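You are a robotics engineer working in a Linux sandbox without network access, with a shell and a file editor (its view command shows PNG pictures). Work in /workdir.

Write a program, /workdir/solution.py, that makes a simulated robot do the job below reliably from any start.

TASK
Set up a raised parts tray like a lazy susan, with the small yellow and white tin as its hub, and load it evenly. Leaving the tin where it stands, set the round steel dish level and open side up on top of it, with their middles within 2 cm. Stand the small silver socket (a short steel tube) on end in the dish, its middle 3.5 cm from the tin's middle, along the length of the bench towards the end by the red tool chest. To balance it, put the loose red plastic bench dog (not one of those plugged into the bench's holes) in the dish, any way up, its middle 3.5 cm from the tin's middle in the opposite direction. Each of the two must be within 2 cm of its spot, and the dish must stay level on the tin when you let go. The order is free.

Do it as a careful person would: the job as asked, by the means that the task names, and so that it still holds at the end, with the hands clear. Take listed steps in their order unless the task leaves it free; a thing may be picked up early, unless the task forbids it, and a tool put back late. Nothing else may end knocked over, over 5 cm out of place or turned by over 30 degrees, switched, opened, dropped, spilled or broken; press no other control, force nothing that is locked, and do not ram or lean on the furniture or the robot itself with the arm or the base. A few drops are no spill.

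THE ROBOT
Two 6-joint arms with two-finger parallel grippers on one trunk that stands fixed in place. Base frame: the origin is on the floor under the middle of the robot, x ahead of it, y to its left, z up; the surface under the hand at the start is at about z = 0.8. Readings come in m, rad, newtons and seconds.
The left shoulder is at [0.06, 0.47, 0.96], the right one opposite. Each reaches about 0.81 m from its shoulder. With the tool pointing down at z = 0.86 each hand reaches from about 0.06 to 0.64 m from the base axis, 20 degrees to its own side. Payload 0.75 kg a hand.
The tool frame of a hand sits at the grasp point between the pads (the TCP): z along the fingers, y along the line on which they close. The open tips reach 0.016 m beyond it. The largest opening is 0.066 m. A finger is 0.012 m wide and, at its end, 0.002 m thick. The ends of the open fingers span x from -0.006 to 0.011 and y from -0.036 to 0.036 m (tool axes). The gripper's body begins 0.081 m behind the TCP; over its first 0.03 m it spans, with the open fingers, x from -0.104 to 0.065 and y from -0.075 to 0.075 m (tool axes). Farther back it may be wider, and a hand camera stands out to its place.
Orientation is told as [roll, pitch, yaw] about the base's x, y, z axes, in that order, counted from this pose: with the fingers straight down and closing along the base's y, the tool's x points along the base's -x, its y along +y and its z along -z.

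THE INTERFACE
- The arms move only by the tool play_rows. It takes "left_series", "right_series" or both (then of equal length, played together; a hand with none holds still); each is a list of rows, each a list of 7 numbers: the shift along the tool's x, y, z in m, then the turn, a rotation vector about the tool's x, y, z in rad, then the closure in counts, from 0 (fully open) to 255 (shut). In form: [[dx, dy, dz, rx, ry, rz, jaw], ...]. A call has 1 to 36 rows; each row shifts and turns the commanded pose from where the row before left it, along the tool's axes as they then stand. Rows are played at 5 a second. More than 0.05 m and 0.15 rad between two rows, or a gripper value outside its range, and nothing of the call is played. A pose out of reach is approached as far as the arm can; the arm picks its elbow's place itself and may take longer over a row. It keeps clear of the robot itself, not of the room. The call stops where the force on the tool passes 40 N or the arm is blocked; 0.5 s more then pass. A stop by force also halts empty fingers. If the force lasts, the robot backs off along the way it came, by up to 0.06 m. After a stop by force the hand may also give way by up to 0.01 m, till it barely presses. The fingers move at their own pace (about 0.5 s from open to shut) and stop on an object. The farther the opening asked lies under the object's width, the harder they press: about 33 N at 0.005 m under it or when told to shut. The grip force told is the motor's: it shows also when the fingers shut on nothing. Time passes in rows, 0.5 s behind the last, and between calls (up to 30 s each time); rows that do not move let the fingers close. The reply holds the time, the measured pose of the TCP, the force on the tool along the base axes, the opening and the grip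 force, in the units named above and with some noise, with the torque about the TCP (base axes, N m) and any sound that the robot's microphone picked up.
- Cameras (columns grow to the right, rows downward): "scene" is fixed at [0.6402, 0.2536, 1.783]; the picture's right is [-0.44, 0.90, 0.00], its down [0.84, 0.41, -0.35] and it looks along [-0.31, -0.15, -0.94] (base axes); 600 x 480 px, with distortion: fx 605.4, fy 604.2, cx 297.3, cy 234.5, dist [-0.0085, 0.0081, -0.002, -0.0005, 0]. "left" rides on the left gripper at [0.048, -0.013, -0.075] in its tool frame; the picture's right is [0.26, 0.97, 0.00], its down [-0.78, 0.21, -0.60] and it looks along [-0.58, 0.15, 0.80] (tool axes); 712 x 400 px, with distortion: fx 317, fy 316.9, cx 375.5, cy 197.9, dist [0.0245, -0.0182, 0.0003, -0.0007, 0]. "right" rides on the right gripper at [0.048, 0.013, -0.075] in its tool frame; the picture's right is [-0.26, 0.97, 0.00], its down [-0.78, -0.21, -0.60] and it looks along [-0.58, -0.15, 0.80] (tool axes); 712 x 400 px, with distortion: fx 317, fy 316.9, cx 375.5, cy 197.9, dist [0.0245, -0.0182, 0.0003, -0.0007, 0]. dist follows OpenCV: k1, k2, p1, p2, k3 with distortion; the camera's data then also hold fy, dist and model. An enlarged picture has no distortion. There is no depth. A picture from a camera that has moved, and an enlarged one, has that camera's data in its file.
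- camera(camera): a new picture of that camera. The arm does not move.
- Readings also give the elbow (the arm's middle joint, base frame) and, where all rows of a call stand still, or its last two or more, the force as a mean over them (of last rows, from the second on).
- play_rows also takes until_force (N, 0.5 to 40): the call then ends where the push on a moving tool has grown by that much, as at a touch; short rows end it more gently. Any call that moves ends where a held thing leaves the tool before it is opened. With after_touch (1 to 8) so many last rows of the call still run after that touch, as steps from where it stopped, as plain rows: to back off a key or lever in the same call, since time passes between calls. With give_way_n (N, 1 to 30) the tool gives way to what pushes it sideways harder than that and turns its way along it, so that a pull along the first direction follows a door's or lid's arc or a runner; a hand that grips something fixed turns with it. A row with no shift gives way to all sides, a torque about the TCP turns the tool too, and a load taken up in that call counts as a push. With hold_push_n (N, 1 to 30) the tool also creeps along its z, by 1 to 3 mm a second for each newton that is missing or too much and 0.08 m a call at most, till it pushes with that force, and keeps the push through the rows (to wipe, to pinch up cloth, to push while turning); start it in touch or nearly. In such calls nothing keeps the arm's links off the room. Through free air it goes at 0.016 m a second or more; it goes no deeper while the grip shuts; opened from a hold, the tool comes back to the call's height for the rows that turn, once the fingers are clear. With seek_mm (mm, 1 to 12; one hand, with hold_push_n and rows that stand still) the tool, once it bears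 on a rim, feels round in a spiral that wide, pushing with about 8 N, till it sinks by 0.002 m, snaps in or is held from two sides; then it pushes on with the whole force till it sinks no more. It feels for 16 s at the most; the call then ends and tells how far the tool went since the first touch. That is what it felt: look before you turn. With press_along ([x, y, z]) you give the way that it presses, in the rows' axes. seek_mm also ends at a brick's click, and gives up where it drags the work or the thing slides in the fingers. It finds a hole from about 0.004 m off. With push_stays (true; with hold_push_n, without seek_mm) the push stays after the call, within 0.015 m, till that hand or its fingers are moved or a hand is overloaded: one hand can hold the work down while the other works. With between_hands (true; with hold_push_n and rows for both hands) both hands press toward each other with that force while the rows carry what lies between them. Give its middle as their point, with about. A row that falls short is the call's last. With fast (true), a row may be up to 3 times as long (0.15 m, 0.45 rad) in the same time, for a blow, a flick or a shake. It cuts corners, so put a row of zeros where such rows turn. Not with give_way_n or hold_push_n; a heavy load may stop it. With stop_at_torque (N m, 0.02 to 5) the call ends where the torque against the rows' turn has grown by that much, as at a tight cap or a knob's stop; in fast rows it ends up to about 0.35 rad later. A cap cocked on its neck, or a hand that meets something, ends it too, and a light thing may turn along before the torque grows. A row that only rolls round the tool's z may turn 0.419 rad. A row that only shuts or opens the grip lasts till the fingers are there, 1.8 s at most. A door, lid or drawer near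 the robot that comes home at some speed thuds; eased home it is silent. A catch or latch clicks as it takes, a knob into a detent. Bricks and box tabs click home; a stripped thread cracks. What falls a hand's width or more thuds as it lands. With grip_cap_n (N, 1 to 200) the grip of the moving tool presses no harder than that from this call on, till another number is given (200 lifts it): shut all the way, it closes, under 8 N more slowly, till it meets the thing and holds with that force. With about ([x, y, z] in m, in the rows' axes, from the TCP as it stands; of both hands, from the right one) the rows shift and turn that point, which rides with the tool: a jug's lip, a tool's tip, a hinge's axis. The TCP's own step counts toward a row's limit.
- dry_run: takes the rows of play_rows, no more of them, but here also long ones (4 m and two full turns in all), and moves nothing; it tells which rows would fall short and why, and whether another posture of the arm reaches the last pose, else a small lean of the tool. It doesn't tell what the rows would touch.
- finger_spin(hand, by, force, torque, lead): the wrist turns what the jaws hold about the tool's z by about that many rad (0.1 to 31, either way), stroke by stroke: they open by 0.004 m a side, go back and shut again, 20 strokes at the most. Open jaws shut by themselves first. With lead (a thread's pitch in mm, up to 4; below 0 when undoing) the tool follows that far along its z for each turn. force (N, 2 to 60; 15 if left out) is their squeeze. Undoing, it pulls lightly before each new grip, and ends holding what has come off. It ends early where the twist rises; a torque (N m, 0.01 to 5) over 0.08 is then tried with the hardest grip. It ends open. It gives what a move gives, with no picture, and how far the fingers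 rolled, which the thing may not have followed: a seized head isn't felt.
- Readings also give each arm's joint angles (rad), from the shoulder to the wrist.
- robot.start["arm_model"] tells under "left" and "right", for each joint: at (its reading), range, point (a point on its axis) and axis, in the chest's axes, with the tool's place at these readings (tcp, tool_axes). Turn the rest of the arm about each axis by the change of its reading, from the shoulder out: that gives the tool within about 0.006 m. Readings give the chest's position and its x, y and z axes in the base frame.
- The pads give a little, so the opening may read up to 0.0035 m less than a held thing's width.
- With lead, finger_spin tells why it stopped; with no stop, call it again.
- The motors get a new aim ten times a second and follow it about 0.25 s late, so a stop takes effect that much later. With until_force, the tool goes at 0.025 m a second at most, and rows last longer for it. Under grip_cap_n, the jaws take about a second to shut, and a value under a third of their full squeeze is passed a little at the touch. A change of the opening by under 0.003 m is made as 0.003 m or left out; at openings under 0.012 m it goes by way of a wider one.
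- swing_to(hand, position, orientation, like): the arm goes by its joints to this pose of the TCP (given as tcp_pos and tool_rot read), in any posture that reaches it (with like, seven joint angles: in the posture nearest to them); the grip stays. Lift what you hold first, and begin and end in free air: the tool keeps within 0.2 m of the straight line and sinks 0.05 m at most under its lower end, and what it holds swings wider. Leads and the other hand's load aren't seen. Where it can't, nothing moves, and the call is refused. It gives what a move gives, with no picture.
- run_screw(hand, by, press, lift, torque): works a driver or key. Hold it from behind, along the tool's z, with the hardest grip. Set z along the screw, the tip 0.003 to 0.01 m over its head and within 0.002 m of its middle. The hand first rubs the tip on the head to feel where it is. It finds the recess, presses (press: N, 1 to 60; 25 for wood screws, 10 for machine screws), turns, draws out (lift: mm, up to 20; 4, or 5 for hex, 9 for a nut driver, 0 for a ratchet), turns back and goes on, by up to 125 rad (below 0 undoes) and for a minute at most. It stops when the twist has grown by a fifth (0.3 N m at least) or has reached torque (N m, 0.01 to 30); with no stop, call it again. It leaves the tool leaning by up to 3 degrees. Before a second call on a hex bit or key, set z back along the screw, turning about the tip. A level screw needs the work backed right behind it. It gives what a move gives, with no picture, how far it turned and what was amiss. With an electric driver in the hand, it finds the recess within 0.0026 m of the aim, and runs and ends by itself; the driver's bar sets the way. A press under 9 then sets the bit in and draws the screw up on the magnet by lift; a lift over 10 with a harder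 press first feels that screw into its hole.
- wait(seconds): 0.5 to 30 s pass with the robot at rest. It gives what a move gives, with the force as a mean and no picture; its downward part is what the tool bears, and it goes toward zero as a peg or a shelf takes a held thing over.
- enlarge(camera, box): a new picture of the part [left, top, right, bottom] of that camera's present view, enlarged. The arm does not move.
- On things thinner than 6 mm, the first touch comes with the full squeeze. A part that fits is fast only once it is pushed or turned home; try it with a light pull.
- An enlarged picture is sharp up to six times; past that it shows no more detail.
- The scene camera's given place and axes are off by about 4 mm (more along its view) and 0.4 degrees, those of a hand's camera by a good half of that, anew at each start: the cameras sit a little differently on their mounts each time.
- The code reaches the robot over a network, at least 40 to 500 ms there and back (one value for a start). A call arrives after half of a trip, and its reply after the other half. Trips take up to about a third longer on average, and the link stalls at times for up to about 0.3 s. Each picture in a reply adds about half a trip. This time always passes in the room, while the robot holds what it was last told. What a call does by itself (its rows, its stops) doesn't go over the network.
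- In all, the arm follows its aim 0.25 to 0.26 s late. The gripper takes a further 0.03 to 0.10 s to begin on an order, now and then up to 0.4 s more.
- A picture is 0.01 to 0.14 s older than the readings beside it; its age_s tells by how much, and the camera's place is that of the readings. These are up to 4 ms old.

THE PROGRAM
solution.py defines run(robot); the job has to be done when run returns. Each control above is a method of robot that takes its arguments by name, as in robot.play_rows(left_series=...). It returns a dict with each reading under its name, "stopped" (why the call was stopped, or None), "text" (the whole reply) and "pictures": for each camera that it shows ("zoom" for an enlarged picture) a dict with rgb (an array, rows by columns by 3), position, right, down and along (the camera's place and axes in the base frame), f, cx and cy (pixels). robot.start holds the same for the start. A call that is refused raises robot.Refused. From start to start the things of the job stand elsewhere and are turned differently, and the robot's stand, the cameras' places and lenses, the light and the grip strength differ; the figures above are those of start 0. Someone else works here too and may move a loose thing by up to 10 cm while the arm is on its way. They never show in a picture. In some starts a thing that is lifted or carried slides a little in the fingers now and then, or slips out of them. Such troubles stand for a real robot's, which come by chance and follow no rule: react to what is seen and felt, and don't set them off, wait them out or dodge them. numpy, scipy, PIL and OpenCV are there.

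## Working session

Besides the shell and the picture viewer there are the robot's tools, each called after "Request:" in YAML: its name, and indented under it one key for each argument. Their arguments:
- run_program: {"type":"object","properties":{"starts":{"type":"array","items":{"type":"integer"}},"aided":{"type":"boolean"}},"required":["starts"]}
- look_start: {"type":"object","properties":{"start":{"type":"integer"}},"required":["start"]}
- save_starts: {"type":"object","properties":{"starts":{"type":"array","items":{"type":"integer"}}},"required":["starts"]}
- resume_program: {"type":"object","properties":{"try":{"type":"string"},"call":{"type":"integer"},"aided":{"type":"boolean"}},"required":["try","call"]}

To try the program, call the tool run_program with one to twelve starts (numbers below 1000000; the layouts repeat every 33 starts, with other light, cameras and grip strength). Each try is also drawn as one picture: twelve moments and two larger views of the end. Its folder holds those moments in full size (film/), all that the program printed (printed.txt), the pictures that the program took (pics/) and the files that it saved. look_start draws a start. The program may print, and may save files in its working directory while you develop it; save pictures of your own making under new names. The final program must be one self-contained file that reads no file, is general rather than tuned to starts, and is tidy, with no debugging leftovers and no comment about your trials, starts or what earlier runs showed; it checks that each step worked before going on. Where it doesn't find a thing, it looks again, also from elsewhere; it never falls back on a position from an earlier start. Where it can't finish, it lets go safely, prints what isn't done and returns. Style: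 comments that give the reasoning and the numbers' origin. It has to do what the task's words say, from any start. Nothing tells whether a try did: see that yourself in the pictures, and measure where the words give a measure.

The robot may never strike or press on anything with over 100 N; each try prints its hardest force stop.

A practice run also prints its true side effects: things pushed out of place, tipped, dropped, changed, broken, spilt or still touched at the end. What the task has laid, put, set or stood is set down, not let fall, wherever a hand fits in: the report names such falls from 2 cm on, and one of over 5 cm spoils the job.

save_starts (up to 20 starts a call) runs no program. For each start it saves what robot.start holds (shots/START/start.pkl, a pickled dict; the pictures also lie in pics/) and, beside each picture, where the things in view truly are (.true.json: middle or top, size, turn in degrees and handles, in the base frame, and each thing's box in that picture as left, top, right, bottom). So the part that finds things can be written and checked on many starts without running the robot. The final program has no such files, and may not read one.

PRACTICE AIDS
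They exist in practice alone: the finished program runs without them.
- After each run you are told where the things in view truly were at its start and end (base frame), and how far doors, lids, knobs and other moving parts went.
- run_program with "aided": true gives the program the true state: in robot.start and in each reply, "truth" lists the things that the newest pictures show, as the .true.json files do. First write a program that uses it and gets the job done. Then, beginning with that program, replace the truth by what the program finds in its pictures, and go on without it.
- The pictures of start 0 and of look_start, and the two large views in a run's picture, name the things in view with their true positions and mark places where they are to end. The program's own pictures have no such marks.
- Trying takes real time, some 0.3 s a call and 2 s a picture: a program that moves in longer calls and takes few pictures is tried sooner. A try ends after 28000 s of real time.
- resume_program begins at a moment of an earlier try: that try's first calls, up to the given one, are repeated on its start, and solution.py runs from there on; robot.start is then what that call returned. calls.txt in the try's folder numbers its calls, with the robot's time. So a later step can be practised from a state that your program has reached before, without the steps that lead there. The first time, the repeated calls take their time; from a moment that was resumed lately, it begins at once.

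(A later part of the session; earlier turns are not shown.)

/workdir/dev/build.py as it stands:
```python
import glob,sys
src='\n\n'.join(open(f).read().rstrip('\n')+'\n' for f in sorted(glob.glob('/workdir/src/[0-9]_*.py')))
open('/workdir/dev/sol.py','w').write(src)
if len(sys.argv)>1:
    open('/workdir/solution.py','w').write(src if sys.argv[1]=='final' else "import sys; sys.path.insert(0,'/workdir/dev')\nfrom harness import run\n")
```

```bash
cd /workdir && cat src/5_job.py; cat dev/harness.py; cat dev/brief.sh; cat dev/judge.py
```

```text
# The robot stands at the bench's long edge, and the red tool chest is at the end on its left.
TO_CHEST = np.array([0.0, 1.0, 0.0])
OFFSETS = {"dish": 0 * TO_CHEST, "socket": SPOT_RADIUS * TO_CHEST, "dog": -SPOT_RADIUS * TO_CHEST}
LOADS = ("dog", "socket")            # in this order: a falling socket could knock the light dog off the bench
HIGH = BENCH + 0.17                  # a TCP at this height passes over the loaded dish on the tin
SAFE_SLIDE = 0.015                   # after more than this, the pads hold a thing by little but its edge
ROUNDS = 18                          # the job takes 4 to 7 when nothing goes wrong


class Survey:
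    """Where the four things are, and the ways to find that out."""

    def __init__(self, robot):
        self.robot = robot
        self.overview = View(robot.start["pictures"]["scene"])
        self.grain = GrainMap()
        self.hands = [Hand(robot, side, self.grain) for side in ("left", "right")]
        self.things = {}                 # each thing as last seen
        self.close_ups = {}              # the picture in which it was last found
        self.fixtures = None             # where the bench was grey and red at first, but for the four things
        self.random = np.random.default_rng(0)

    def others(self, name):
        return [thing for thing in self.things.values() if thing.name != name]

    def travel(self, hand, goal, speed=0.2):
        things = self.others(hand.held.name if hand.held else None)
        hand.follow(route(hand, hand.pose, goal, hand.held, hand.opening, things), speed)

    def park(self, hand):
        """Fold an arm back over the platform, out of the scene camera's view and the other arm's way."""
        inward = -np.sign(hand.shoulder[1])
        rest = Pose(hand.shoulder + [0, 0.25 * inward, 0.09], attitude(inward * np.pi / 2))
        if apart(hand.pose.place, rest.place) > 0.04:
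            if self.things or hand.pose.place[2] < HIGH:
                self.travel(hand, rest)
            hand.swing(rest)

    def enlarge(self, centre, factor):
        size = np.array([self.overview.width, self.overview.height])
        box = np.rint(size / factor)
        corner = np.clip(np.rint(centre - box / 2), 0, size - box)
        return View(self.robot.enlarge(camera="scene", box=[int(v) for v in (*corner, *corner + box)])["pictures"]["zoom"])

    def close_up(self, name, place):
        return self.enlarge(self.overview.project(place), 3.5 if name == "dish" else 6)

    def tiles(self):
        """Threefold enlargements of the bench within reach; they also go into the grain map."""
        size = np.array([self.overview.width, self.overview.height])
        views = []
        for i, j in np.ndindex(3, 3):
            pixels = (np.array(list(np.ndindex(5, 5))) / 4 + (i, j)) * size / 3
            x, y, _ = self.overview.on_level(pixels, BENCH).T
            if np.any((x > 0.28) & (x < 0.7) & (np.abs(y) < 0.65)):
                views.append(self.enlarge(pixels.mean(0), 2.9))
                self.grain.add(views[-1])
        return views

    def peer(self, place, unlike=None):
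        """A hand's picture of a place from 0.2 m to one side, low enough to see under the raised dish.

        The view is mostly along the bench, where there is wood to match; chance varies it from
        time to time. unlike: an earlier view, from which this one is to differ by 60 degrees.
        """
        tools = [Pose(turn(yaw * UP) @ [-0.2, 0, HIGH] + place * [1, 1, 0], attitude(yaw)) for yaw in YAWS]
        costs = np.array([hand.strain(tools) for hand in self.hands]) ** 2 + 0.5 * np.abs(np.cos(YAWS))
        if unlike:
            costs += 2 * (apart(stacked(tools)[0], place + 0.2 * unit((unlike.pose.place - place) * [1, 1, 0])) < 0.2)
        side, index = np.unravel_index(np.argmin(costs + 0.15 * self.random.random(costs.shape)), costs.shape)
        hand = self.hands[side]
        hand.set_openings(WIDEST)
        self.travel(hand, tools[index])
        view = hand.look()
        self.park(hand)
        if hand.located:
            self.grain.add(view)
        return view

    def support_under(self, name, view, near):
        """The height of the surface that a thing seen towards near stands on."""
        below = self.things.get({"dish": "tin", "tin": None}.get(name, "dish"))
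        if below:
            height = below.top if name == "dish" else below.foot + FLOOR_HEIGHT
            if apart(view.on_level(view.project(near), height + 0.02), below.place) < DISH_RADIUS:
                return height
        return BENCH

    def is_fixture(self, name, place):
        """Whether something else of this thing's colour was there from the first: a hole, a pen, a crank."""
        cell = np.abs(SEARCH_X - place[0]).argmin(), np.abs(SEARCH_Y - place[1]).argmin()
        return self.fixtures is not None and self.fixtures[int(name == "dog")][cell]

    def is_possible(self, thing):
        """Whether a thing can rest there. The vice's red handles show just beyond the bench's edge."""
        if thing.place[0] < self.grain.front - 0.005:
            return False
        if thing.name != "socket":
            return True
        # Fixtures, the dog's peg and the dish's wall all have edges like the socket's; it cannot be inside them.
        core = thing.to_world(rod(0.004, -0.01, 0.01))
        return (all(other.distance(core).min() > 0 for other in self.others("socket"))
                and (thing.is_raised or not self.is_fixture("socket", thing.place)))

    def candidates(self, name, tiles, side_views):
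        """Fits of a thing wherever it may be, at ever greater effort, each with its picture."""
        def closely(places):
            for place in places:
                view = self.close_up(name, place)
                yield fit_resting(name, [view], place, self.support_under(name, view, place), 0.005), view

        def new(views, count):
            return [place for place in sightings(name, views) if not self.is_fixture(name, place)][:count]

        yield from closely(new(tiles(), 6))
        if name == "socket" and "dish" in self.things:
            yield from closely(sockets_in(self.things["dish"], self.close_ups["dish"], 4))
        # From the side, something beyond the bench may pass for a thing on it; a second view tells them apart.
        for view in side_views():
            for place in new([view], 2):
                support = self.support_under(name, view, place)
                thing = fit_resting(name, [view], place, support, 0.005)
                if thing.certainty > 0:
                    yield fit_resting(name, [view, self.peer(thing.place, view)], thing.place, support, 0.005), view

    def find(self, name, tiles, side_views):
        """A thing where it was last seen or put, if the picture bears that out; else the best fit anywhere."""
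        best = faint = None
        if name in self.things:
            last = self.things[name]
            view = self.close_ups[name] = self.close_up(name, last.place)
            same = refine_resting(last, [view], 0.004)
            best = fit_resting(name, [view], last.place, self.support_under(name, view, last.place), 0.005)
            # From one side, the dog on its peg and on its head look much alike; so a change must fit clearly better.
            if apart(same.place, last.place) < 0.015 and same.fit > best.fit - 0.06:
                if same.certainty > 0:
                    return same
                faint = same if same.certainty > -0.5 else None      # will do if it is nowhere else
            if not self.is_possible(best):
                best = None
            elif best.certainty > 1:
                return best
        for thing, view in self.candidates(name, tiles, side_views):
            if self.is_possible(thing) and (not best or thing.certainty > best.certainty):
                best, self.close_ups[name] = thing, view
                if best.certainty > 1:
                    break
        return best if best and best.certainty > 0 else faint

    def check_tin(self):
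        """Measure the tin under the dish, from the side; where it can't be made out, the last measure stands."""
        dish = self.things["dish"]
        view = self.peer(dish.place)
        guesses = [self.things["tin"]] + [Thing.resting("tin", place, BENCH) for place in dish.place + ring(0.015, 0, 6)[1:]]
        tin = max((refine(guess, [view], (0.006, 0.006, 0), rate=rate_tin_foot) for guess in guesses),
                  key=lambda tin: tin.fit)
        if tin.fit > 0.6 and apart(tin.place, self.things["tin"].place) > 0.004:
            self.things["tin"] = tin

    def survey(self):
        """Find all four things afresh; one that is nowhere to be seen is forgotten."""
        tiles = functools.cache(self.tiles)
        side_views = functools.cache(lambda: [self.peer(np.array([0.45, y, BENCH])) for y in (-0.5, -0.17, 0.17, 0.5)])
        for name in ("dish", "tin", "dog", "socket"):
            if name == "tin" and "dish" in self.things and self.things["dish"].is_raised:
                continue                 # it is under the dish
            thing = self.find(name, tiles, side_views)
            self.things.pop(name, None)
            if thing:
                self.things[name] = thing
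        if len(self.things) == 4 and self.fixtures is None:
            for tile, thing in itertools.product(tiles(), self.things.values()):
                tile.hide(thing.points)
            maps = colours(tiles(), level_grid(SEARCH_X, SEARCH_Y, BENCH + LOAD_HEIGHT))
            self.fixtures = [blur(colour, 1) > 0.5 for colour in maps[:2]]


class Job(Survey):
    """The choice of each next move, and the handling."""

    def __init__(self, robot):
        super().__init__(robot)
        self.tin_checked = False         # whether the tin was measured since the dish came onto it
        self.stuck = set()               # loads that no hand could get at while the dish was up
        self.lost = set()                # loads that were not to be seen even with the dish down
        self.unset = set()               # things that were lifted and not set down since; a fall doesn't count

    def spot(self, name):
        """Where a thing belongs: the point of the tin's top or the dish's floor under its middle."""
        tin = self.things["tin"]
        return tin.place + OFFSETS[name] + UP * (TIN_HEIGHT / 2 + (name != "dish") * FLOOR_HEIGHT)

    def is_done(self, name):
        """Whether a thing is at its spot, with 6 mm of the tolerance kept for the error of measuring it."""
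        if name not in self.things or "tin" not in self.things or name in self.unset:
            return False
        thing, spot = self.things[name], self.spot(name)
        return (apart(thing.place, spot) < TOLERANCE - 0.006 and abs(thing.foot - spot[2]) < 0.01
                and (name == "dog" or thing.lean < 0.1))

    def left_to_do(self):
        return [name for name in ("dish",) + LOADS if not self.is_done(name)]

    # Choosing the next move

    def raised_dish(self):
        return Thing.resting("dish", self.spot("dish"), self.spot("dish")[2])

    def is_hidden(self, places):
        """Whether the dish, when it is on the tin, hides each of these places from the scene camera."""
        dish = self.raised_dish()
        return apart(self.overview.on_level(self.overview.project(places), dish.top), dish.place) < DISH_RADIUS

    def free_spots(self, name, near):
        """Spots of bare wood in plain view, 7 cm apart and with 4 cm of room round a thing; the nearest first."""
        radius = DISH_RADIUS if name == "dish" else 0.035
        spots = level_grid(np.arange(0.3, 0.53, 0.02), np.arange(-0.56, 0.57, 0.02), BENCH).reshape(-1, 3)
        discs = spots[:, None] + np.vstack([ring(r, 0) for r in np.linspace(0, radius, 4)])
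        keep = (self.grain.is_wood(discs).mean(1) > 0.97) & ~self.is_hidden(discs).any(1)
        for thing in self.others(name) + [self.raised_dish()]:
            keep &= apart(spots, thing.place) > radius + 0.04 + thing.radius
        chosen = []
        for spot in sorted(spots[keep], key=lambda spot: apart(spot, near)):
            if all(apart(spot, other) > 0.07 for other in chosen):
                chosen.append(spot)
        return chosen

    def plan_aside(self, name):
        """The cheapest move that takes a thing down to the bench."""
        thing = self.things[name]
        plans = [best_plan(self.hands, thing, spot, self.others(name)) for spot in self.free_spots(name, thing.place)[:10]]
        return min(filter(None, plans), key=lambda plan: plan.cost, default=None)

    def plan_for(self, name):
        """The next move that brings a thing towards its spot: straight there, or to a better place on the bench."""
        if name not in self.things:
            return None
        thing, spot, later = self.things[name], self.spot(name), self.others(name)
        must_move = False
        if name != "dish" and not self.is_done("dish"):
            later = [self.raised_dish() if other.name == "dish" else other for other in later]
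            must_move = name in self.stuck or self.is_hidden(thing.place + ring(0.03, 0)).any()
        best = None if must_move else best_plan(self.hands, thing, spot, later)
        # Handling a thing once more counts as 1, and no way by the bench comes under 4.5 in all.
        least = best.cost if best else np.inf
        handy = np.array([self.grain.front + 0.11, 0, BENCH])        # well on the board, and in reach of both hands
        for tried, halt in enumerate(self.free_spots(name, handy)):
            if best and (least < 4.5 or tried >= 6):
                break
            first = best_plan(self.hands, thing, halt, self.others(name))
            if first:
                # Where the spot is not one more move away, a place counts by how well the thing is taken up there.
                second = best_plan(self.hands, first.result, spot, later)
                again = None if second else best_plan(self.hands, first.result, halt, self.others(name))
                rest = second.cost if second else 2 * LAYING + again.cost if again and again.cost < LAYING else np.inf
                cost = first.cost + 1 + rest
                if cost < least:
                    best, least = first, cost
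        return best

    def moves(self):
        """The moves that could come next, best first; None for one that no hand can make.

        The dish goes up before the loads, but after any load that has to change places on the bench.
        If a load ends up hidden or out of reach beside the raised dish, the dish comes down again.
        It is only ever moved after it was emptied. Where a load is lost, the rest is still done.
        """
        self.lost = (self.lost if self.is_done("dish") else set(LOADS)) - set(self.things)
        self.stuck -= self.lost
        in_dish = [name for name in LOADS if name in self.things and self.things[name].is_raised]
        plans = {name: self.plan_for(name) for name in LOADS if not self.is_done(name) and name not in self.lost}
< truncated lines 272-309 >
...s after the hand's own look at the thing."""
        hand, name = plan.hand, plan.thing.name
        hand.failures.append(plan.grasp)             # until it has worked
        hand.set_openings(WIDEST)
        self.travel(hand, plan.grasp.tool.backed(HOVER))
        view = hand.look()
        if not hand.errors.any():
            raise Setback(f"the {hand.side} hand's picture does not match the bench")

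        # Seen from two sides, the way the thing rests is certain; and the arm's errors are now known.
        thing = fit_resting(name, [self.close_ups[name], view], plan.thing.place, plan.thing.foot, 0.003)
        thing = self.confirm(replace(thing, fit=max(thing.fit, 0.8 * plan.thing.fit)), view)
        hand.failures.pop()
        plan = best_plan([hand], thing, plan.spot, self.others(name)) or replace(plan, cost=np.inf)
        hand.failures.append(plan.grasp)
        if plan.cost == np.inf:
            raise Setback(f"the {hand.side} hand cannot take the {name}")

        grip = thing.relative(plan.grasp.tool)
        hand.set_openings(plan.grasp.opening)
        self.travel(hand, plan.grasp.tool.backed(0.06), 0.1)
        for distance in (0.03, 0):
            thing = self.confirm(thing, hand.look())
            hand.move(thing.carry(grip).backed(distance), 0.05)
        thing = self.confirm(thing, hand.look())
        if np.linalg.norm(hand.pose.place - thing.carry(grip).place) > 0.003:
            hand.move(thing.carry(grip), 0.03)

        hand.grip(plan.grasp.width)
        if not hand.grips or abs(hand.opening - plan.grasp.width) > 0.006:
            raise Setback(f"the fingers have not closed on the {name}")
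        # The fingers have slid it along their closing line, to the middle.
        held = hand.pose.relative(thing)
        hand.held = held.shifted(held.carry(grip).to_world(PINCH) * [0, -1, 0])
        hand.failures.pop()
        self.unset.add(name)
        hand.follow([hand.pose.shifted(0.02 * UP)], 0.05)
        self.check_hold(hand, SAFE_SLIDE)
        return plan

    def check_hold(self, hand, allowed=np.inf):
        """See that the thing is still held, and whether it has slid down or turned between the fingers.

        The dark socket does not show well enough in the fingers for that; lowering it by touch allows for a slide.
        """
        name = hand.held.name
        if not hand.grips:
            raise Setback(f"the {name} has slipped out")
        views = [hand.look()]
        if name == "socket":
            return
        thing, pinch = hand.pose.carry(hand.held), hand.pose.carry(Pose(PINCH))
        if name == "dish":
            views.append(self.close_up(name, thing.place))
        still = refine(thing, views, (0.0008, 0.0008, 0.0008), (0.01, 0.01, 0.01), pinch, 6)
        down = unit(pinch.axes[:, 1] * pinch.axes[2, 1] - UP)         # along the pads
        droop = 0.08 if name == "dish" else 0.02
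        slid = max((refine(thing.shifted(slide * down), views, (0.003, 0.001, 0.004), (droop, 0.1, 0.02), pinch, 12)
                    for slide in (0, 0.012)), key=lambda thing: thing.fit)
        seen = slid if slid.fit > still.fit + 0.04 else still
        hand.held = hand.pose.relative(seen)
        if np.linalg.norm(seen.place - thing.place) > allowed:
            raise Setback(f"the {name} has slid too far in the fingers, and needs a new grip")

    def way_down(self, hand, spot):
        return best_set_down(hand, hand.pose, hand.held, spot, self.others(hand.held.name), hand.opening)[0]

    def set_down(self, hand, spot, planned):
        """Set the held thing down on a spot, in the best way for the hold as it is, or else as planned."""
        name = hand.held.name
        tool = self.way_down(hand, spot) or nearest_set_down(hand.held, spot, planned)

        # Halt short of the spot and before the climb, to see how the thing is held. The climb is then made in one go.
        speed = 0.12 if name == "dish" else 0.2
        way = route(hand, hand.pose, tool.shifted(CLEARANCE[name] * UP), hand.held, hand.opening, self.others(name))
        carried = [pose.carry(hand.held) for pose in way]
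        halt = max((i for i, thing in enumerate(carried) if apart(thing.place, spot) > 0.13 and thing.foot < BENCH + 0.06),
                   default=0)
        if halt:
            hand.follow(way[:halt + 1], speed)
            self.check_hold(hand, SAFE_SLIDE if spot[2] > BENCH else np.inf)
        if name == "dish" and spot[2] > BENCH:
            # The arm may hide the tin now, but bare wood in its place is a sure sign.
            view = self.close_up("tin", spot)
            if view.sample(view.wood, (spot + ring(0.025, 0))[None]).mean() > 0.5:
                raise Setback("the tin is not where it was")
        tool = nearest_set_down(hand.held, spot, tool)
        self.travel(hand, tool.shifted(CLEARANCE[name] * UP), speed)
        self.check_hold(hand)
        tool = nearest_set_down(hand.held, spot, tool)
        hand.move(tool.shifted(0.018 * UP), 0.04)
        hand.look()
        tool = nearest_set_down(hand.held, spot, tool)

        # In free air the hand keeps within 3 mm of its aim; 4.5 mm behind it, the thing rests with a few newtons.
        for height in np.arange(0.014, -0.023, -0.003):
            hand.follow([tool.shifted(height * UP)], 0.02, learn=0)
            if hand.pose.place[2] > tool.place[2] + height + 0.0045:
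                break
        else:
            raise Setback(f"the {name} finds nothing to rest on")
        self.things[name] = tool.carry(hand.held)
        self.unset.discard(name)
        self.withdraw(hand)

    def withdraw(self, hand):
        """Let go of whatever rests between the fingers, and draw them back along their length."""
        if hand.grips:
            hand.let_go()
        if hand.pose.place[2] < HIGH:
            hand.follow([hand.pose.backed(distance) for distance in (0.01, 0.03, 0.06)], 0.06)

    def clear_hands(self):
        """Put a thing that is still held on the bench, or else back where it was, and park both arms."""
        for hand in self.hands:
            if hand.held and hand.grips:
                thing = self.things[hand.held.name]
                origin = thing.place * [1, 1, 0] + thing.foot * UP
                spots = (spot for spot in self.free_spots(thing.name, hand.pose.place) if self.way_down(hand, spot))
                self.set_down(hand, next(spots, origin), thing.carry(hand.held.inverse()))
            hand.held = None
            if hand.pose.place[2] < BENCH + 0.13 or hand.grips:
                self.withdraw(hand)
            self.park(hand)

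    def run(self):
        idle = 0                         # rounds in a row in which no move was to be found
        for rounds_left in reversed(range(ROUNDS)):
            try:
                self.clear_hands()
                self.survey()
                if self.is_done("dish") and not self.tin_checked:
                    self.check_tin()
                    self.tin_checked = True
                if not self.left_to_do() or not rounds_left or idle == 2:
                    break
                idle += 1
                plan = self.next_plan()
                idle = 0
                self.tin_checked = plan.thing.name != "dish" and self.is_done("dish")
                plan = self.pick(plan)
                self.set_down(plan.hand, plan.spot, plan.release)
            except (Setback, self.robot.Refused) as setback:
                print(f"Setback: {setback}.")
        if self.left_to_do():
            print(f"Not done: the {' and the '.join(self.left_to_do())}.")
        else:
            print("The dish is on the tin, with the socket and the dog at their spots.")


def run(robot):
    Job(robot).run()
"""Runs dev/sol.py with recording: trace.txt (text), log.pkl (pictures, fits, truth)."""
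import sys, os, time, pickle, traceback, shutil, importlib.util
import numpy as np, cv2
shutil.copy('/workdir/dev/sol.py','sol_used.txt')
spec=importlib.util.spec_from_file_location('sol','/workdir/dev/sol.py'); sol=importlib.util.module_from_spec(spec); sys.modules['sol']=sol; spec.loader.exec_module(sol)
from sol import *
np.set_printoptions(precision=1,suppress=True,linewidth=200)
N=dict(dish='steel parts dish',tin='small wax polish tin',socket='thirteen millimetre socket',dog='bench dog')
LOG=[]; OUT=open('trace.txt','w'); S=dict(truth={},t=0,pic=0,calls=0,depth=0)
def say(*a): print(f"[{S['t']:5.1f} c{S['calls']} p{S['pic']}]",*a,file=OUT,flush=True)
def mm(v): return np.round(np.asarray(v)*1e3,1)
HANDS=[]
class Rec:
    def __init__(s,robot): s.r=robot; s.start=robot.start; s.Refused=robot.Refused; s.note(robot.start)
    def note(s,r):
        S['t']=r.get('time',S['t'])
        for t in r.get('truth',[]):
            o=S['truth'].get(t['name']); held=[h.held.name for h in HANDS if h.held]
            if o and t['name'] in N.values() and t['name'] not in [N[n] for n in held] and (np.linalg.norm(np.array(t['centre'])-o['centre'])>0.004 or abs(t['tilt']-o['tilt'])>6):
                say('MOVED',t['name'],o['centre'],'->',t['centre'],'tilt',t['tilt'],'since pic',o['at'])
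            S['truth'][t['name']]=dict(t,at=S['pic'])
    def __getattr__(s,name):
        def call(**kw):
            r=getattr(s.r,name)(**kw); S['calls']+=1
            if r.get('pictures'):
                S['pic']+=1; k,p=next(iter(r['pictures'].items()))
                s.note(r); LOG.append(dict(kind='pic',n=S['pic'],cam=kw.get('camera'),zoom=k=='zoom',pic=dict(p,rgb=cv2.imencode('.png',np.asarray(p['rgb']))[1]),truth=dict(S['truth']),t=S['t']))
            else: s.note(r)
            if r.get('stopped'): say('STOPPED',r['stopped'])
            for line in r['text'].split('\n'):
                if 'sound' in line or 'heard' in line: say('SOUND',line)
            return r
        return call
def truth(name):
    t=S['truth'].get(N[name]); return t
def tdesc(th):
    t=truth(th.name)
    o=f"{th.name} fit {th.fit:.2f} at {mm(th.place)} foot {mm(th.foot)} lean {np.degrees(th.lean):.1f}"
    if t: o+=f" | true{'' if t['at']==S['pic'] else '(old)'} d {mm(th.place-t['centre'])} foot {t['foot_top_z'][0]*1e3:.0f} tilt {t['tilt']}"
    return o
def wrap(obj,name,after,before=None):
    f=getattr(obj,name)
    def g(*a,**k):
        b=before(*a,**k) if before else None
        r=f(*a,**k); after(r,b,*a,**k); return r
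    setattr(obj,name,g)
wrap(Hand,'__init__',lambda r,b,h,*a:HANDS.append(h))
def rec_fit(th,tag,views): LOG.append(dict(kind='fit',n=S['pic'],tag=tag,name=th.name,place=th.place,axes=th.axes,fit=th.fit,cam=(views[-1].pose.place,views[-1].pose.axes)))
def enter(*a,**k): S['depth']+=1
def a_rest(r,b,name,views,*a,**k): S['depth']-=1; say('  rest',tdesc(r)); rec_fit(r,'rest',views)
def a_ref(r,b,thing,views,*a,**k):
    if not S['depth']: say('  fit',tdesc(r),'moved',mm(r.place-thing.place),f'{np.degrees(r.angle_to(thing)):.1f}'); rec_fit(r,'fit',views)
wrap(sol,'fit_resting',a_rest,enter); wrap(sol,'refine',a_ref)
def a_look(r,b,h,*a,**k):
    say(f' look {h.side} located {h.located} pose {mm(h.pose.place)} jump {mm(h.pose.place-b.place)} {np.degrees(h.pose.angle_to(b)):.1f}deg errors {mm(h.errors)}')
    LOG.append(dict(kind='look',n=S['pic'],side=h.side,located=h.located,pose=(h.pose.place,h.pose.axes),mount=(h.mount.place,h.mount.axes),opening=h.opening,joints=h.joints,errors=h.errors,held=h.held and (h.held.name,h.held.place,h.held.axes)))
wrap(Hand,'look',a_look,lambda h,*a,**k:h.pose)
def a_follow(r,b,h,poses,*a,**k):
    say(f' follow {h.side} n {len(poses)} to {mm(poses[-1].place)} err {mm(h.pose.place-poses[-1].place)} {np.degrees(h.pose.angle_to(poses[-1])):.1f}deg q {np.round(h.joints,2).tolist()} sag {mm(h.sag).round().astype(int).tolist()}')
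    LOG.append(dict(kind='move',side=h.side,before=b,goal=h.angles(poses),joints=h.joints,aim=h.inverse([h.aim])[0],sag=h.sag,held=h.held and h.held.name))
wrap(Hand,'follow',a_follow,lambda h,*a,**k:(h.joints,h.inverse([h.aim])[0]))
wrap(Hand,'set_openings',lambda r,b,h,*o,**k:say(f' jaw {h.side} {o[-1]*1e3:.0f} -> {h.opening*1e3:.1f} force {h.squeeze} shift {mm(h.pose.place-b.place)}'),lambda h,*a,**k:h.pose)
def a_hold(r,b,job,h,*a,**k):
    if not h.held: return
    t=truth(h.held.name); o=''
    if t and 'off' in S:
        loc=h.pose.to_local(np.array(t['centre'])+S['off']); o=f"true {mm(loc)} err {mm(h.held.place-loc)} tilt {t['tilt']} foot {t['foot_top_z'][0]}"
    say(f'  HELD {h.held.name} {mm(h.held.place)} lean {np.degrees(h.pose.carry(h.held).lean):.0f} width {h.opening*1e3:.1f} |',o)
def a_survey(r,b,job):
    if 'off' not in S and truth('tin') and 'tin' in job.things: S['off']=(job.things['tin'].place-truth('tin')['centre'])*[1,1,0]
    say('SURVEYED',' '.join(f"{t.name} {t.fit:.2f}"+(f" {mm(t.place-truth(t.name)['centre']-S['off'])}" if truth(t.name) and 'off' in S else f" at {mm(t.place)}") for t in job.things.values()))
wrap(Job,'survey',a_survey)
wrap(Job,'check_tin',lambda r,b,job:say('TIN moved',mm(job.things['tin'].place-b.place),f"fit {job.things['tin'].fit:.2f}",'err',mm(job.things['tin'].place-truth('tin')['centre']-S['off']) if 'off' in S else ''),lambda job:job.things['tin'])
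wrap(Job,'withdraw',lambda *a:None,lambda job,h:h.held and say('RELEASE',h.held.name,f"foot over support {mm(h.pose.carry(h.held).foot-job.things[h.held.name].foot)}"))
wrap(Job,'check_hold',a_hold)
def a_plan(p,b,job):
    if p: say(f'PLAN {p.thing.name} {p.hand.side} cost {p.cost:.2f} spot {mm(p.spot)} tilt {np.degrees(np.arccos(-p.grasp.tool.axes[2,2])):.0f} width {p.grasp.width}')
wrap(Job,'next_plan',a_plan)
for n in ('pick','set_down','peer'): wrap(Job,n,lambda *a,**k:None,lambda *a,n=n,**k:say(n.upper()))
def both(*a): say('PRINT',*a); print(*a)
sol.print=both
def run(robot):
    t=time.time(); c=time.process_time()
    try:
        if os.path.exists('/workdir/dev/scenario.py'):
            g=dict(globals()); exec(open('/workdir/dev/scenario.py').read(),g); g['scenario'](Rec(robot))
        else: sol.run(Rec(robot))
    except Exception: say(traceback.format_exc()); print(traceback.format_exc()[-600:])
    finally:
        pickle.dump(LOG,open('log.pkl','wb')); print(f"sim {S['t']:.0f}s real {time.time()-t:.0f}s cpu {time.process_time()-c:.0f}s pics {S['pic']}")
#!/bin/bash
for d in /workdir/runs/$1*; do echo "== $d"; grep -E 'SURVEYED|PLAN|HELD|TIN|RELEASE|PRINT|STOP|SOUND|MOVED|Error|located False' $d/trace.txt | sed 's/ pose .*//' | cut -c1-190; done
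"""judge.py: paste 'start dish tin socket dog' end middles to get the task's measures."""
import sys,numpy as np
for l in sys.stdin:
    if not l.strip(): continue
    n,*v=l.replace(',',' ').split(); t0,d,t,s,g=np.array(v,float).reshape(5,3)*1e3; o=np.array([0,35])
    print(n,f"tin moved {np.hypot(*(t-t0)[:2]):.0f} | dish off {np.hypot(*(d-t)[:2]):.0f} z {d[2]:.0f} | socket off {np.hypot(*(s[:2]-t[:2]-o)):.0f} z {s[2]:.0f} | dog off {np.hypot(*(g[:2]-t[:2]+o)):.0f} z {g[2]:.0f}")
```

```bash
cd /workdir && sed -n 262,315p src/5_job.py; ls runs | tail -15
```

```text
        """The moves that could come next, best first; None for one that no hand can make.

        The dish goes up before the loads, but after any load that has to change places on the bench.
        If a load ends up hidden or out of reach beside the raised dish, the dish comes down again.
        It is only ever moved after it was emptied. Where a load is lost, the rest is still done.
        """
        self.lost = (self.lost if self.is_done("dish") else set(LOADS)) - set(self.things)
        self.stuck -= self.lost
        in_dish = [name for name in LOADS if name in self.things and self.things[name].is_raised]
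        plans = {name: self.plan_for(name) for name in LOADS if not self.is_done(name) and name not in self.lost}
        if self.is_done("dish"):
            if not plans:
                return
            self.stuck = {name for name in plans if not plans[name]}
            yield from (plans.get(name) for name in in_dish)
            if not self.stuck:
                yield from plans.values()
        yield from (self.plan_aside(name) for name in in_dish)
        yield from (plan for plan in plans.values() if plan and plan.spot[2] == BENCH)
        if self.is_done("dish"):
            yield self.plan_aside("dish")
        elif not self.stuck:
            yield self.plan_for("dish")

    def next_plan(self):
        missing = [name for name in PARTS if name not in self.things]
        plan = "tin" not in missing and "dish" not in missing and next(filter(None, self.moves()), None)
        if not plan:
            raise Setback(f"the {missing[0]} is not to be seen" if missing else "no hand can make the next move")
        self.stuck.discard(plan.thing.name)
        return plan

    # Handling

    def confirm(self, thing, view):
        """Fit a resting thing to a new picture; it must still be where it was, and about as plain to see."""
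        sight_lines = np.linspace(view.pose.place, thing.points, 40)[:-2]
        for other in self.others(thing.name):
            if not thing.is_raised and other.distance(sight_lines).min() < 0.001:
                view.hide(other.points)
        seen = refine_resting(thing, [view], 0.003)
        if seen.fit < 0.65 * thing.fit or apart(seen.place, thing.place) > 0.01:
            raise Setback(f"the {thing.name} is not where it was")
        self.things[thing.name] = seen
        return seen

    def pick(self, plan):
        """Take the thing up; returns the plan as it stands after the hand's own look at the thing."""
        hand, name = plan.hand, plan.thing.name
        hand.failures.append(plan.grasp)             # until it has worked
        hand.set_openings(WIDEST)
        self.travel(hand, plan.grasp.tool.backed(HOVER))
        view = hand.look()
        if not hand.errors.any():
028_start5
029_start20
029_start21
029_start22
029_start23
029_start24
030_start25
030_start26
030_start27
030_start28
030_start29
031_start30
031_start31
031_start32
033_start32
```

```bash
cd /workdir && sed -n 50,165p src/2_vision.py
```

```text
        return self.pose.place + rays * (height - self.pose.place[2]) / np.minimum(rays[..., 2:], -1e-3)

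    def pixels_per_metre(self, place):
        return self.focal[0] / max(self.pose.to_local(place)[2], 0.03)

    def sample(self, image, points):
        """The image's values at a 2-D array of world points; 0 outside the picture."""
        pixels = np.clip(self.project(points), -9, 9999).astype(np.float32)
        return cv2.remap(image, pixels[..., 0], pixels[..., 1], cv2.INTER_LINEAR)

    def shows(self, points):
        """The share of these points that are in the picture and not behind a finger."""
        return float(self.sample(self.clear, np.reshape(points, (1, -1, 3))).mean())

    def hide(self, points):
        """Mark a convex body that stands in front of everything else."""
        hull = cv2.convexHull(np.clip(self.project(points), -5000, 5000).astype(np.int32))
        cv2.fillConvexPoly(self.clear, hull, 0)
        cv2.polylines(self.clear, [hull], True, 0, 5)

    def edges(self, sigma):
        """Per pixel: the colour gradient's strength and direction, and the gradient of greyness."""
        sigma = float(2 ** (np.round(2 * np.log2(np.clip(sigma, 1, 8))) / 2))
        if sigma not in self._edges:
            def slopes(image):
                return [cv2.Sobel(image, cv2.CV_32F, *d, scale=1 / 8) for d in ((1, 0), (0, 1))]
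            # Slopes are squared before they are smoothed, which keeps thin lines: steel on steel shows little else.
            gx, gy = slopes(np.log(blur(self.rgb, 0.9) + 10))
            xx, xy, yy = (blur(product.mean(2), 0.7 * sigma) for product in (gx * gx, gx * gy, gy * gy))
            # A step of 6 % in brightness has a slope of 0.02 and counts half: the camera's noise
            # stays below that, and no single glint outweighs the rest of an outline.
            energy = xx + yy + 0.02 ** 2
            maps = [(xx - yy) / energy, 2 * xy / energy, *slopes(sigma * blur(self.grey, sigma))]
            self._edges[sigma] = np.dstack(maps).reshape(-1, 4)
        return self._edges[sigma]

    def support(self, lines, sigma):
        """How well the picture bears out polylines (samples x points x 3), each from about 0 to 1.

        Returns the match with edges of any kind, and that with a step from steel on the
        line's left to wood on its right. Hidden parts count neither for nor against.
        """
        pixels = self.project(lines)
        along = unit(np.diff(pixels, axis=-2))
        x, y = np.moveaxis(np.rint((pixels[:, 1:] + pixels[:, :-1]) / 2), -1, 0)
        inside = (x >= 0) & (x < self.width) & (y >= 0) & (y < self.height)
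        index = np.where(inside, y * self.width + x, 0).astype(np.intp)
        seen = self.clear.ravel()[index] * inside
        maps = self.edges(sigma)[index]
        nx, ny = along[..., 1], -along[..., 0]
        edge = maps[..., 0] * (nx * nx - ny * ny) + maps[..., 1] * 2 * nx * ny
        step = (maps[..., 2] * nx + maps[..., 3] * ny) / 0.35       # slope of a full, slightly soft step
        count = 0.85 * seen.sum(-1) + 0.15 * seen.shape[-1]
        return (edge * seen).sum(-1) / count, (step * seen).sum(-1) / count


def rate_dish(view, places, axes, sigma):
    """Three rings: both edges of the rolled rim, and the wall's lower edge, seen from inside or outside."""
    spokes = ring(1, 0, 90)
    eye = np.einsum("nij,ni->nj", axes, view.pose.place - places)
    # All in the dish's section, as (radius, height over its middle).
    bead = np.array([DISH_RADIUS - BEAD, DISH_HEIGHT / 2 - BEAD])
    sight = unit(np.stack(np.broadcast_arrays(eye @ spokes.T, eye[:, 2:]), -1) - bead)
    outside = (sight @ [np.cos(WALL_SLOPE), -np.sin(WALL_SLOPE)] > 0)[..., None]
    across = BEAD * sight[..., ::-1] * [1, -1]
    corner = np.array([FLOOR_RADIUS, FLOOR_HEIGHT - DISH_HEIGHT / 2])
    (outline, step), (inner, _), (middle, _) = (
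        view.support(placed(section[..., :1] * spokes + section[..., 1:] * UP, places, axes), sigma)
        for section in (np.where(outside, corner + [SHEET, -SHEET], bead + across), bead - across,
                        np.where(outside, bead + across, corner)))
    return 0.3 * outline + 0.3 * step + 0.15 * inner + 0.25 * middle


def rate_tin(view, places, axes, sigma):
    rim, step = view.support(placed(ring(TIN_RADIUS - 0.0003, TIN_HEIGHT / 2 - 0.001, 60), places, axes), sigma)
    dot, hole = view.support(placed(ring(STICKER_RADIUS, STICKER_HEIGHT - TIN_HEIGHT / 2), places, axes), sigma)
    return 0.3 * rim + 0.25 * step + 0.2 * dot - 0.25 * hole


def rate_tin_foot(view, places, axes, sigma):
    """What shows of the tin under the dish: the near half of its steel foot, between wood and label, and its sides."""
    side = unit(np.cross(UP, view.pose.place - places))
    frame = np.stack([np.cross(side, UP), side, np.broadcast_to(UP, side.shape)], -1)
    arc = np.roll(ring(TIN_RADIUS - 0.0005, 0.001 - TIN_HEIGHT / 2, 60)[:-1], 14, 0)[:29]
    rise = np.outer(np.linspace(0.003, 0.015, 5), UP)
    edge, step = view.support(placed(np.vstack([arc[0] + rise[::-1], arc, arc[-1] + rise]), places, frame), sigma)
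    _, label = view.support(placed(arc[4:-4] + (LABEL_HEIGHT - 0.001) * UP, places, frame), sigma)
    return (edge + step - label) / 2


def rate_socket(view, places, axes, sigma):
    """The outline of a tube: both rings of the end that faces the camera, two sides, the far end's arc."""
    eye = view.pose.place - places
    facing = np.sum(unit(eye) * axes[:, :, 2], -1)
    axis = axes[:, :, 2] * np.where(facing < 0, -1, 1)[:, None]
    side = unit(np.cross(axis, eye))
    frame = np.stack([np.cross(side, axis), side, axis], -1)
    near, far = ring(SOCKET_RADIUS, SOCKET_HEIGHT / 2), ring(SOCKET_RADIUS, -SOCKET_HEIGHT / 2)
    outline = np.vstack([near[6:18], np.linspace(near[18], far[18], 8, endpoint=False), far[18:24], far[:6],
                         np.linspace(far[6], near[6], 9)])
    edge, step = view.support(placed(outline, places, frame), sigma)
    end, _ = view.support(placed(near, places, frame), sigma)
    bore, _ = view.support(placed(ring(BORE_RADIUS, SOCKET_HEIGHT / 2), places, frame), sigma)
    share = 0.5 * ramp(np.abs(facing), 0.1, 0.5)        # seen from the side, the end shows no rings
    lying = 1 - np.abs(axes[:, 2, 2])                   # then its sides would fit any straight edge, too
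    return (1 - share) * edge + share * (end + bore) / 2 + 0.3 * step - 0.12 * lying


def rate_dog(view, places, axes, sigma):
    """The silhouette's overlap with red (intersection over union), and the drop in redness along its edge.

    The dog's mirror image in the dish is red too, but blurred and dimmer. So only red of
    over half the greatest strength counts against a silhouette that leaves it out.
    """
    scale = min(1.0, 2.0 / sigma)
    size = int(view.pixels_per_metre(places[0]) * 0.09 * scale) + 1
```

```bash
cd /workdir && python dev/build.py stub && cat solution.py && python -c "
for l in (3,14,27,15,32,0,7,17,28): print(l, 330+l)"
```

```text
import sys; sys.path.insert(0,'/workdir/dev')
from harness import run
3 333
14 344
27 357
15 345
32 362
0 330
7 337
17 347
28 358
```

Request:
run_program:
  starts: [333,344,357,345,362]
  aided: true

```text
start 333: the program ran to its end; ended at 239 s after 160 calls; force stops 0; side effects: none; picture: runs/034_start333/film.png
truly, at the start (base frame, m): steel parts dish middle [0.37, 0.351, 0.821], turned 87.0 degrees; small wax polish tin middle [0.338, 0.083, 0.836], turned -90.0 degrees; thirteen millimetre socket middle [0.52, -0.081, 0.814], turned -7.0 degrees; bench dog middle [0.337, 0.004, 0.82], turned -66.0 degrees; left vice crank middle [0.353, -0.001, 0.739], turned to 0.0 degrees (shut -144.0, open 4680.0); marker pen middle [0.6, 0.266, 0.809], turned 5.0 degrees; marker cap middle [0.605, 0.215, 0.81], turned 5.0 degrees; sanding block middle [0.625, 0.405, 0.815], turned -82.0 degrees
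truly, at the end (base frame, m): steel parts dish middle [0.338, 0.083, 0.893], turned 43.0 degrees; small wax polish tin middle [0.339, 0.083, 0.836], turned -89.0 degrees; thirteen millimetre socket middle [0.337, 0.12, 0.9], turned -8.0 degrees; bench dog middle [0.338, 0.047, 0.906], turned -106.0 degrees
truly, parts that move: left vice crank turns from -144 (shut) to 4680 (open) degrees: 0 at the start, 0 to 0 on the way, 0 at the end; vice jaw slides from -2 (shut) to 65 (open) mm: 0 at the start, 0 to 0 on the way, 0 at the end
The dish is on the tin, with the socket and the dog at their spots.
sim 237s real 325s cpu 59s pics 59

start 344: the program ran to its end; ended at 322 s after 194 calls; force stops 0; side effects: none; picture: runs/034_start344/film.png
truly, at the start (base frame, m): steel parts dish middle [0.387, 0.185, 0.821], turned -3.0 degrees; small wax polish tin middle [0.389, 0.026, 0.836], turned -90.0 degrees; thirteen millimetre socket middle [0.46, -0.267, 0.814], turned 35.0 degrees; bench dog middle [0.431, -0.097, 0.82], turned 176.0 degrees; left vice crank middle [0.353, -0.101, 0.739], turned to 0.0 degrees (shut -144.0, open 4680.0); marker pen middle [0.6, 0.166, 0.809], turned 5.0 degrees; marker cap middle [0.605, 0.115, 0.81], turned 5.0 degrees; sanding block middle [0.625, 0.305, 0.815], turned -82.0 degrees
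truly, at the end (base frame, m): steel parts dish middle [0.39, 0.026, 0.893], turned 17.0 degrees; small wax polish tin middle [0.39, 0.025, 0.836], turned -91.0 degrees; thirteen millimetre socket middle [0.392, 0.059, 0.9], turned -119.0 degrees; bench dog middle [0.389, -0.009, 0.906], turned -152.0 degrees; left vice crank middle [0.353, -0.101, 0.739], turned to 0.0 degrees (shut -144.0, open 4680.0)
truly, parts that move: left vice crank turns from -144 (shut) to 4680 (open) degrees: 0 at the start, 0 to 0 on the way, 0 at the end; vice jaw slides from -2 (shut) to 65 (open) mm: 0 at the start, 0 to 0 on the way, 0 at the end
Setback: the dog is not where it was.
Setback: the right arm was stopped: stopped in row 4 (right hand): the held thing left the tool; the commanded pose is now the measured one.
The dish is on the tin, with the socket and the dog at their spots.
sim 320s real 398s cpu 72s pics 78

start 357: the program ran to its end; ended at 335 s after 189 calls; force stops 0; side effects: none; picture: runs/034_start357/film.png
truly, at the start (base frame, m): steel parts dish middle [0.43, 0.281, 0.821], turned 64.0 degrees; small wax polish tin middle [0.399, 0.019, 0.836], turned -90.0 degrees; thirteen millimetre socket middle [0.484, -0.263, 0.814], turned 13.0 degrees; bench dog middle [0.36, -0.283, 0.82], turned 140.0 degrees; left vice crank middle [0.403, -0.001, 0.739], turned to 0.0 degrees (shut -144.0, open 4680.0); marker cap middle [0.655, 0.215, 0.81], turned 5.0 degrees; marker pen middle [0.65, 0.266, 0.809], turned 5.0 degrees; vice jaw middle [0.726, -0.317, 0.789], slid to 0.0 (shut -0.002, open 0.065)
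truly, at the end (base frame, m): steel parts dish middle [0.399, 0.02, 0.893], turned 35.0 degrees; small wax polish tin middle [0.4, 0.019, 0.836], turned -92.0 degrees; thirteen millimetre socket middle [0.4, 0.056, 0.9], turned 44.0 degrees; bench dog middle [0.399, -0.016, 0.906], turned 90.0 degrees
truly, parts that move: left vice crank turns from -144 (shut) to 4680 (open) degrees: 0 at the start, 0 to 0 on the way, 0 at the end; vice jaw slides from -2 (shut) to 65 (open) mm: 0 at the start, 0 to 0 on the way, 0 at the end; right vice crank turns from -144 (shut) to 4680 (open) degrees: 0 at the start, 0 to 0 on the way, 0 at the end
Setback: the right arm was stopped: stopped in row 9 (right hand): the held thing left the tool; the commanded pose is now the measured one.
The dish is on the tin, with the socket and the dog at their spots.
sim 332s real 412s cpu 67s pics 75

start 345: the program ran to its end; ended at 214 s after 120 calls; force stops 0; side effects: none; picture: runs/034_start345/film.png
truly, at the start (base frame, m): steel parts dish middle [0.478, 0.032, 0.821], turned 178.0 degrees; small wax polish tin middle [0.442, -0.155, 0.836], turned -90.0 degrees; thirteen millimetre socket middle [0.53, -0.255, 0.814], turned 31.0 degrees; bench dog middle [0.288, -0.41, 0.82], turned 102.0 degrees; left vice crank middle [0.353, -0.051, 0.739], turned to 0.0 degrees (shut -144.0, open 4680.0); marker cap middle [0.605, 0.165, 0.81], turned 5.0 degrees; marker pen middle [0.6, 0.216, 0.809], turned 5.0 degrees; vice jaw middle [0.676, -0.367, 0.789], slid to 0.0 (shut -0.002, open 0.065); steel spacer middle [0.751, -0.539, 0.805], turned -90.0 degrees; left seat bracket middle [0.781, -0.363, 0.816], turned -90.0 degrees
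truly, at the end (base frame, m): steel parts dish middle [0.446, -0.153, 0.893], turned 173.0 degrees; small wax polish tin middle [0.443, -0.154, 0.836], turned -91.0 degrees; thirteen millimetre socket middle [0.444, -0.119, 0.9], turned 46.0 degrees; bench dog middle [0.441, -0.19, 0.906], turned 105.0 degrees
truly, parts that move: left vice crank turns from -144 (shut) to 4680 (open) degrees: 0 at the start, 0 to 0 on the way, 0 at the end; vice jaw slides from -2 (shut) to 65 (open) mm: 0 at the start, 0 to 0 on the way, 0 at the end
/workdir/dev/harness.py:77: RuntimeWarning: invalid value encountered in arccos
  if p: say(f'PLAN {p.thing.name} {p.hand.side} cost {p.cost:.2f} spot {mm(p.spot)} tilt {np.degrees(np.arccos(-p.grasp.tool.axes[2,2])):.0f} width {p.grasp.width}')
The dish is on the tin, with the socket and the dog at their spots.
sim 210s real 283s cpu 47s pics 47

start 362: the program ran to its end; ended at 295 s after 198 calls; force stops 0; side effects: none; picture: runs/034_start362/film.png
truly, at the start (base frame, m): steel parts dish middle [0.401, 0.243, 0.821], turned -47.0 degrees; small wax polish tin middle [0.387, -0.01, 0.836], turned -90.0 degrees; thirteen millimetre socket middle [0.473, -0.21, 0.814], turned 125.0 degrees; bench dog middle [0.313, -0.029, 0.82], turned 81.0 degrees; left vice crank middle [0.353, -0.051, 0.739], turned to 0.0 degrees (shut -144.0, open 4680.0); marker cap middle [0.605, 0.165, 0.81], turned 5.0 degrees; marker pen middle [0.6, 0.216, 0.809], turned 5.0 degrees
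truly, at the end (base frame, m): steel parts dish middle [0.388, -0.011, 0.893], turned -65.0 degrees; small wax polish tin middle [0.387, -0.011, 0.836], turned -90.0 degrees; thirteen millimetre socket middle [0.389, 0.026, 0.9], turned 132.0 degrees; bench dog middle [0.388, -0.043, 0.903], turned -75.0 degrees
truly, parts that move: left vice crank turns from -144 (shut) to 4680 (open) degrees: 0 at the start, 0 to 0 on the way, 0 at the end; vice jaw slides from -2 (shut) to 65 (open) mm: 0 at the start, 0 to 0 on the way, 0 at the end
The dish is on the tin, with the socket and the dog at their spots.
sim 293s real 405s cpu 68s pics 76
```

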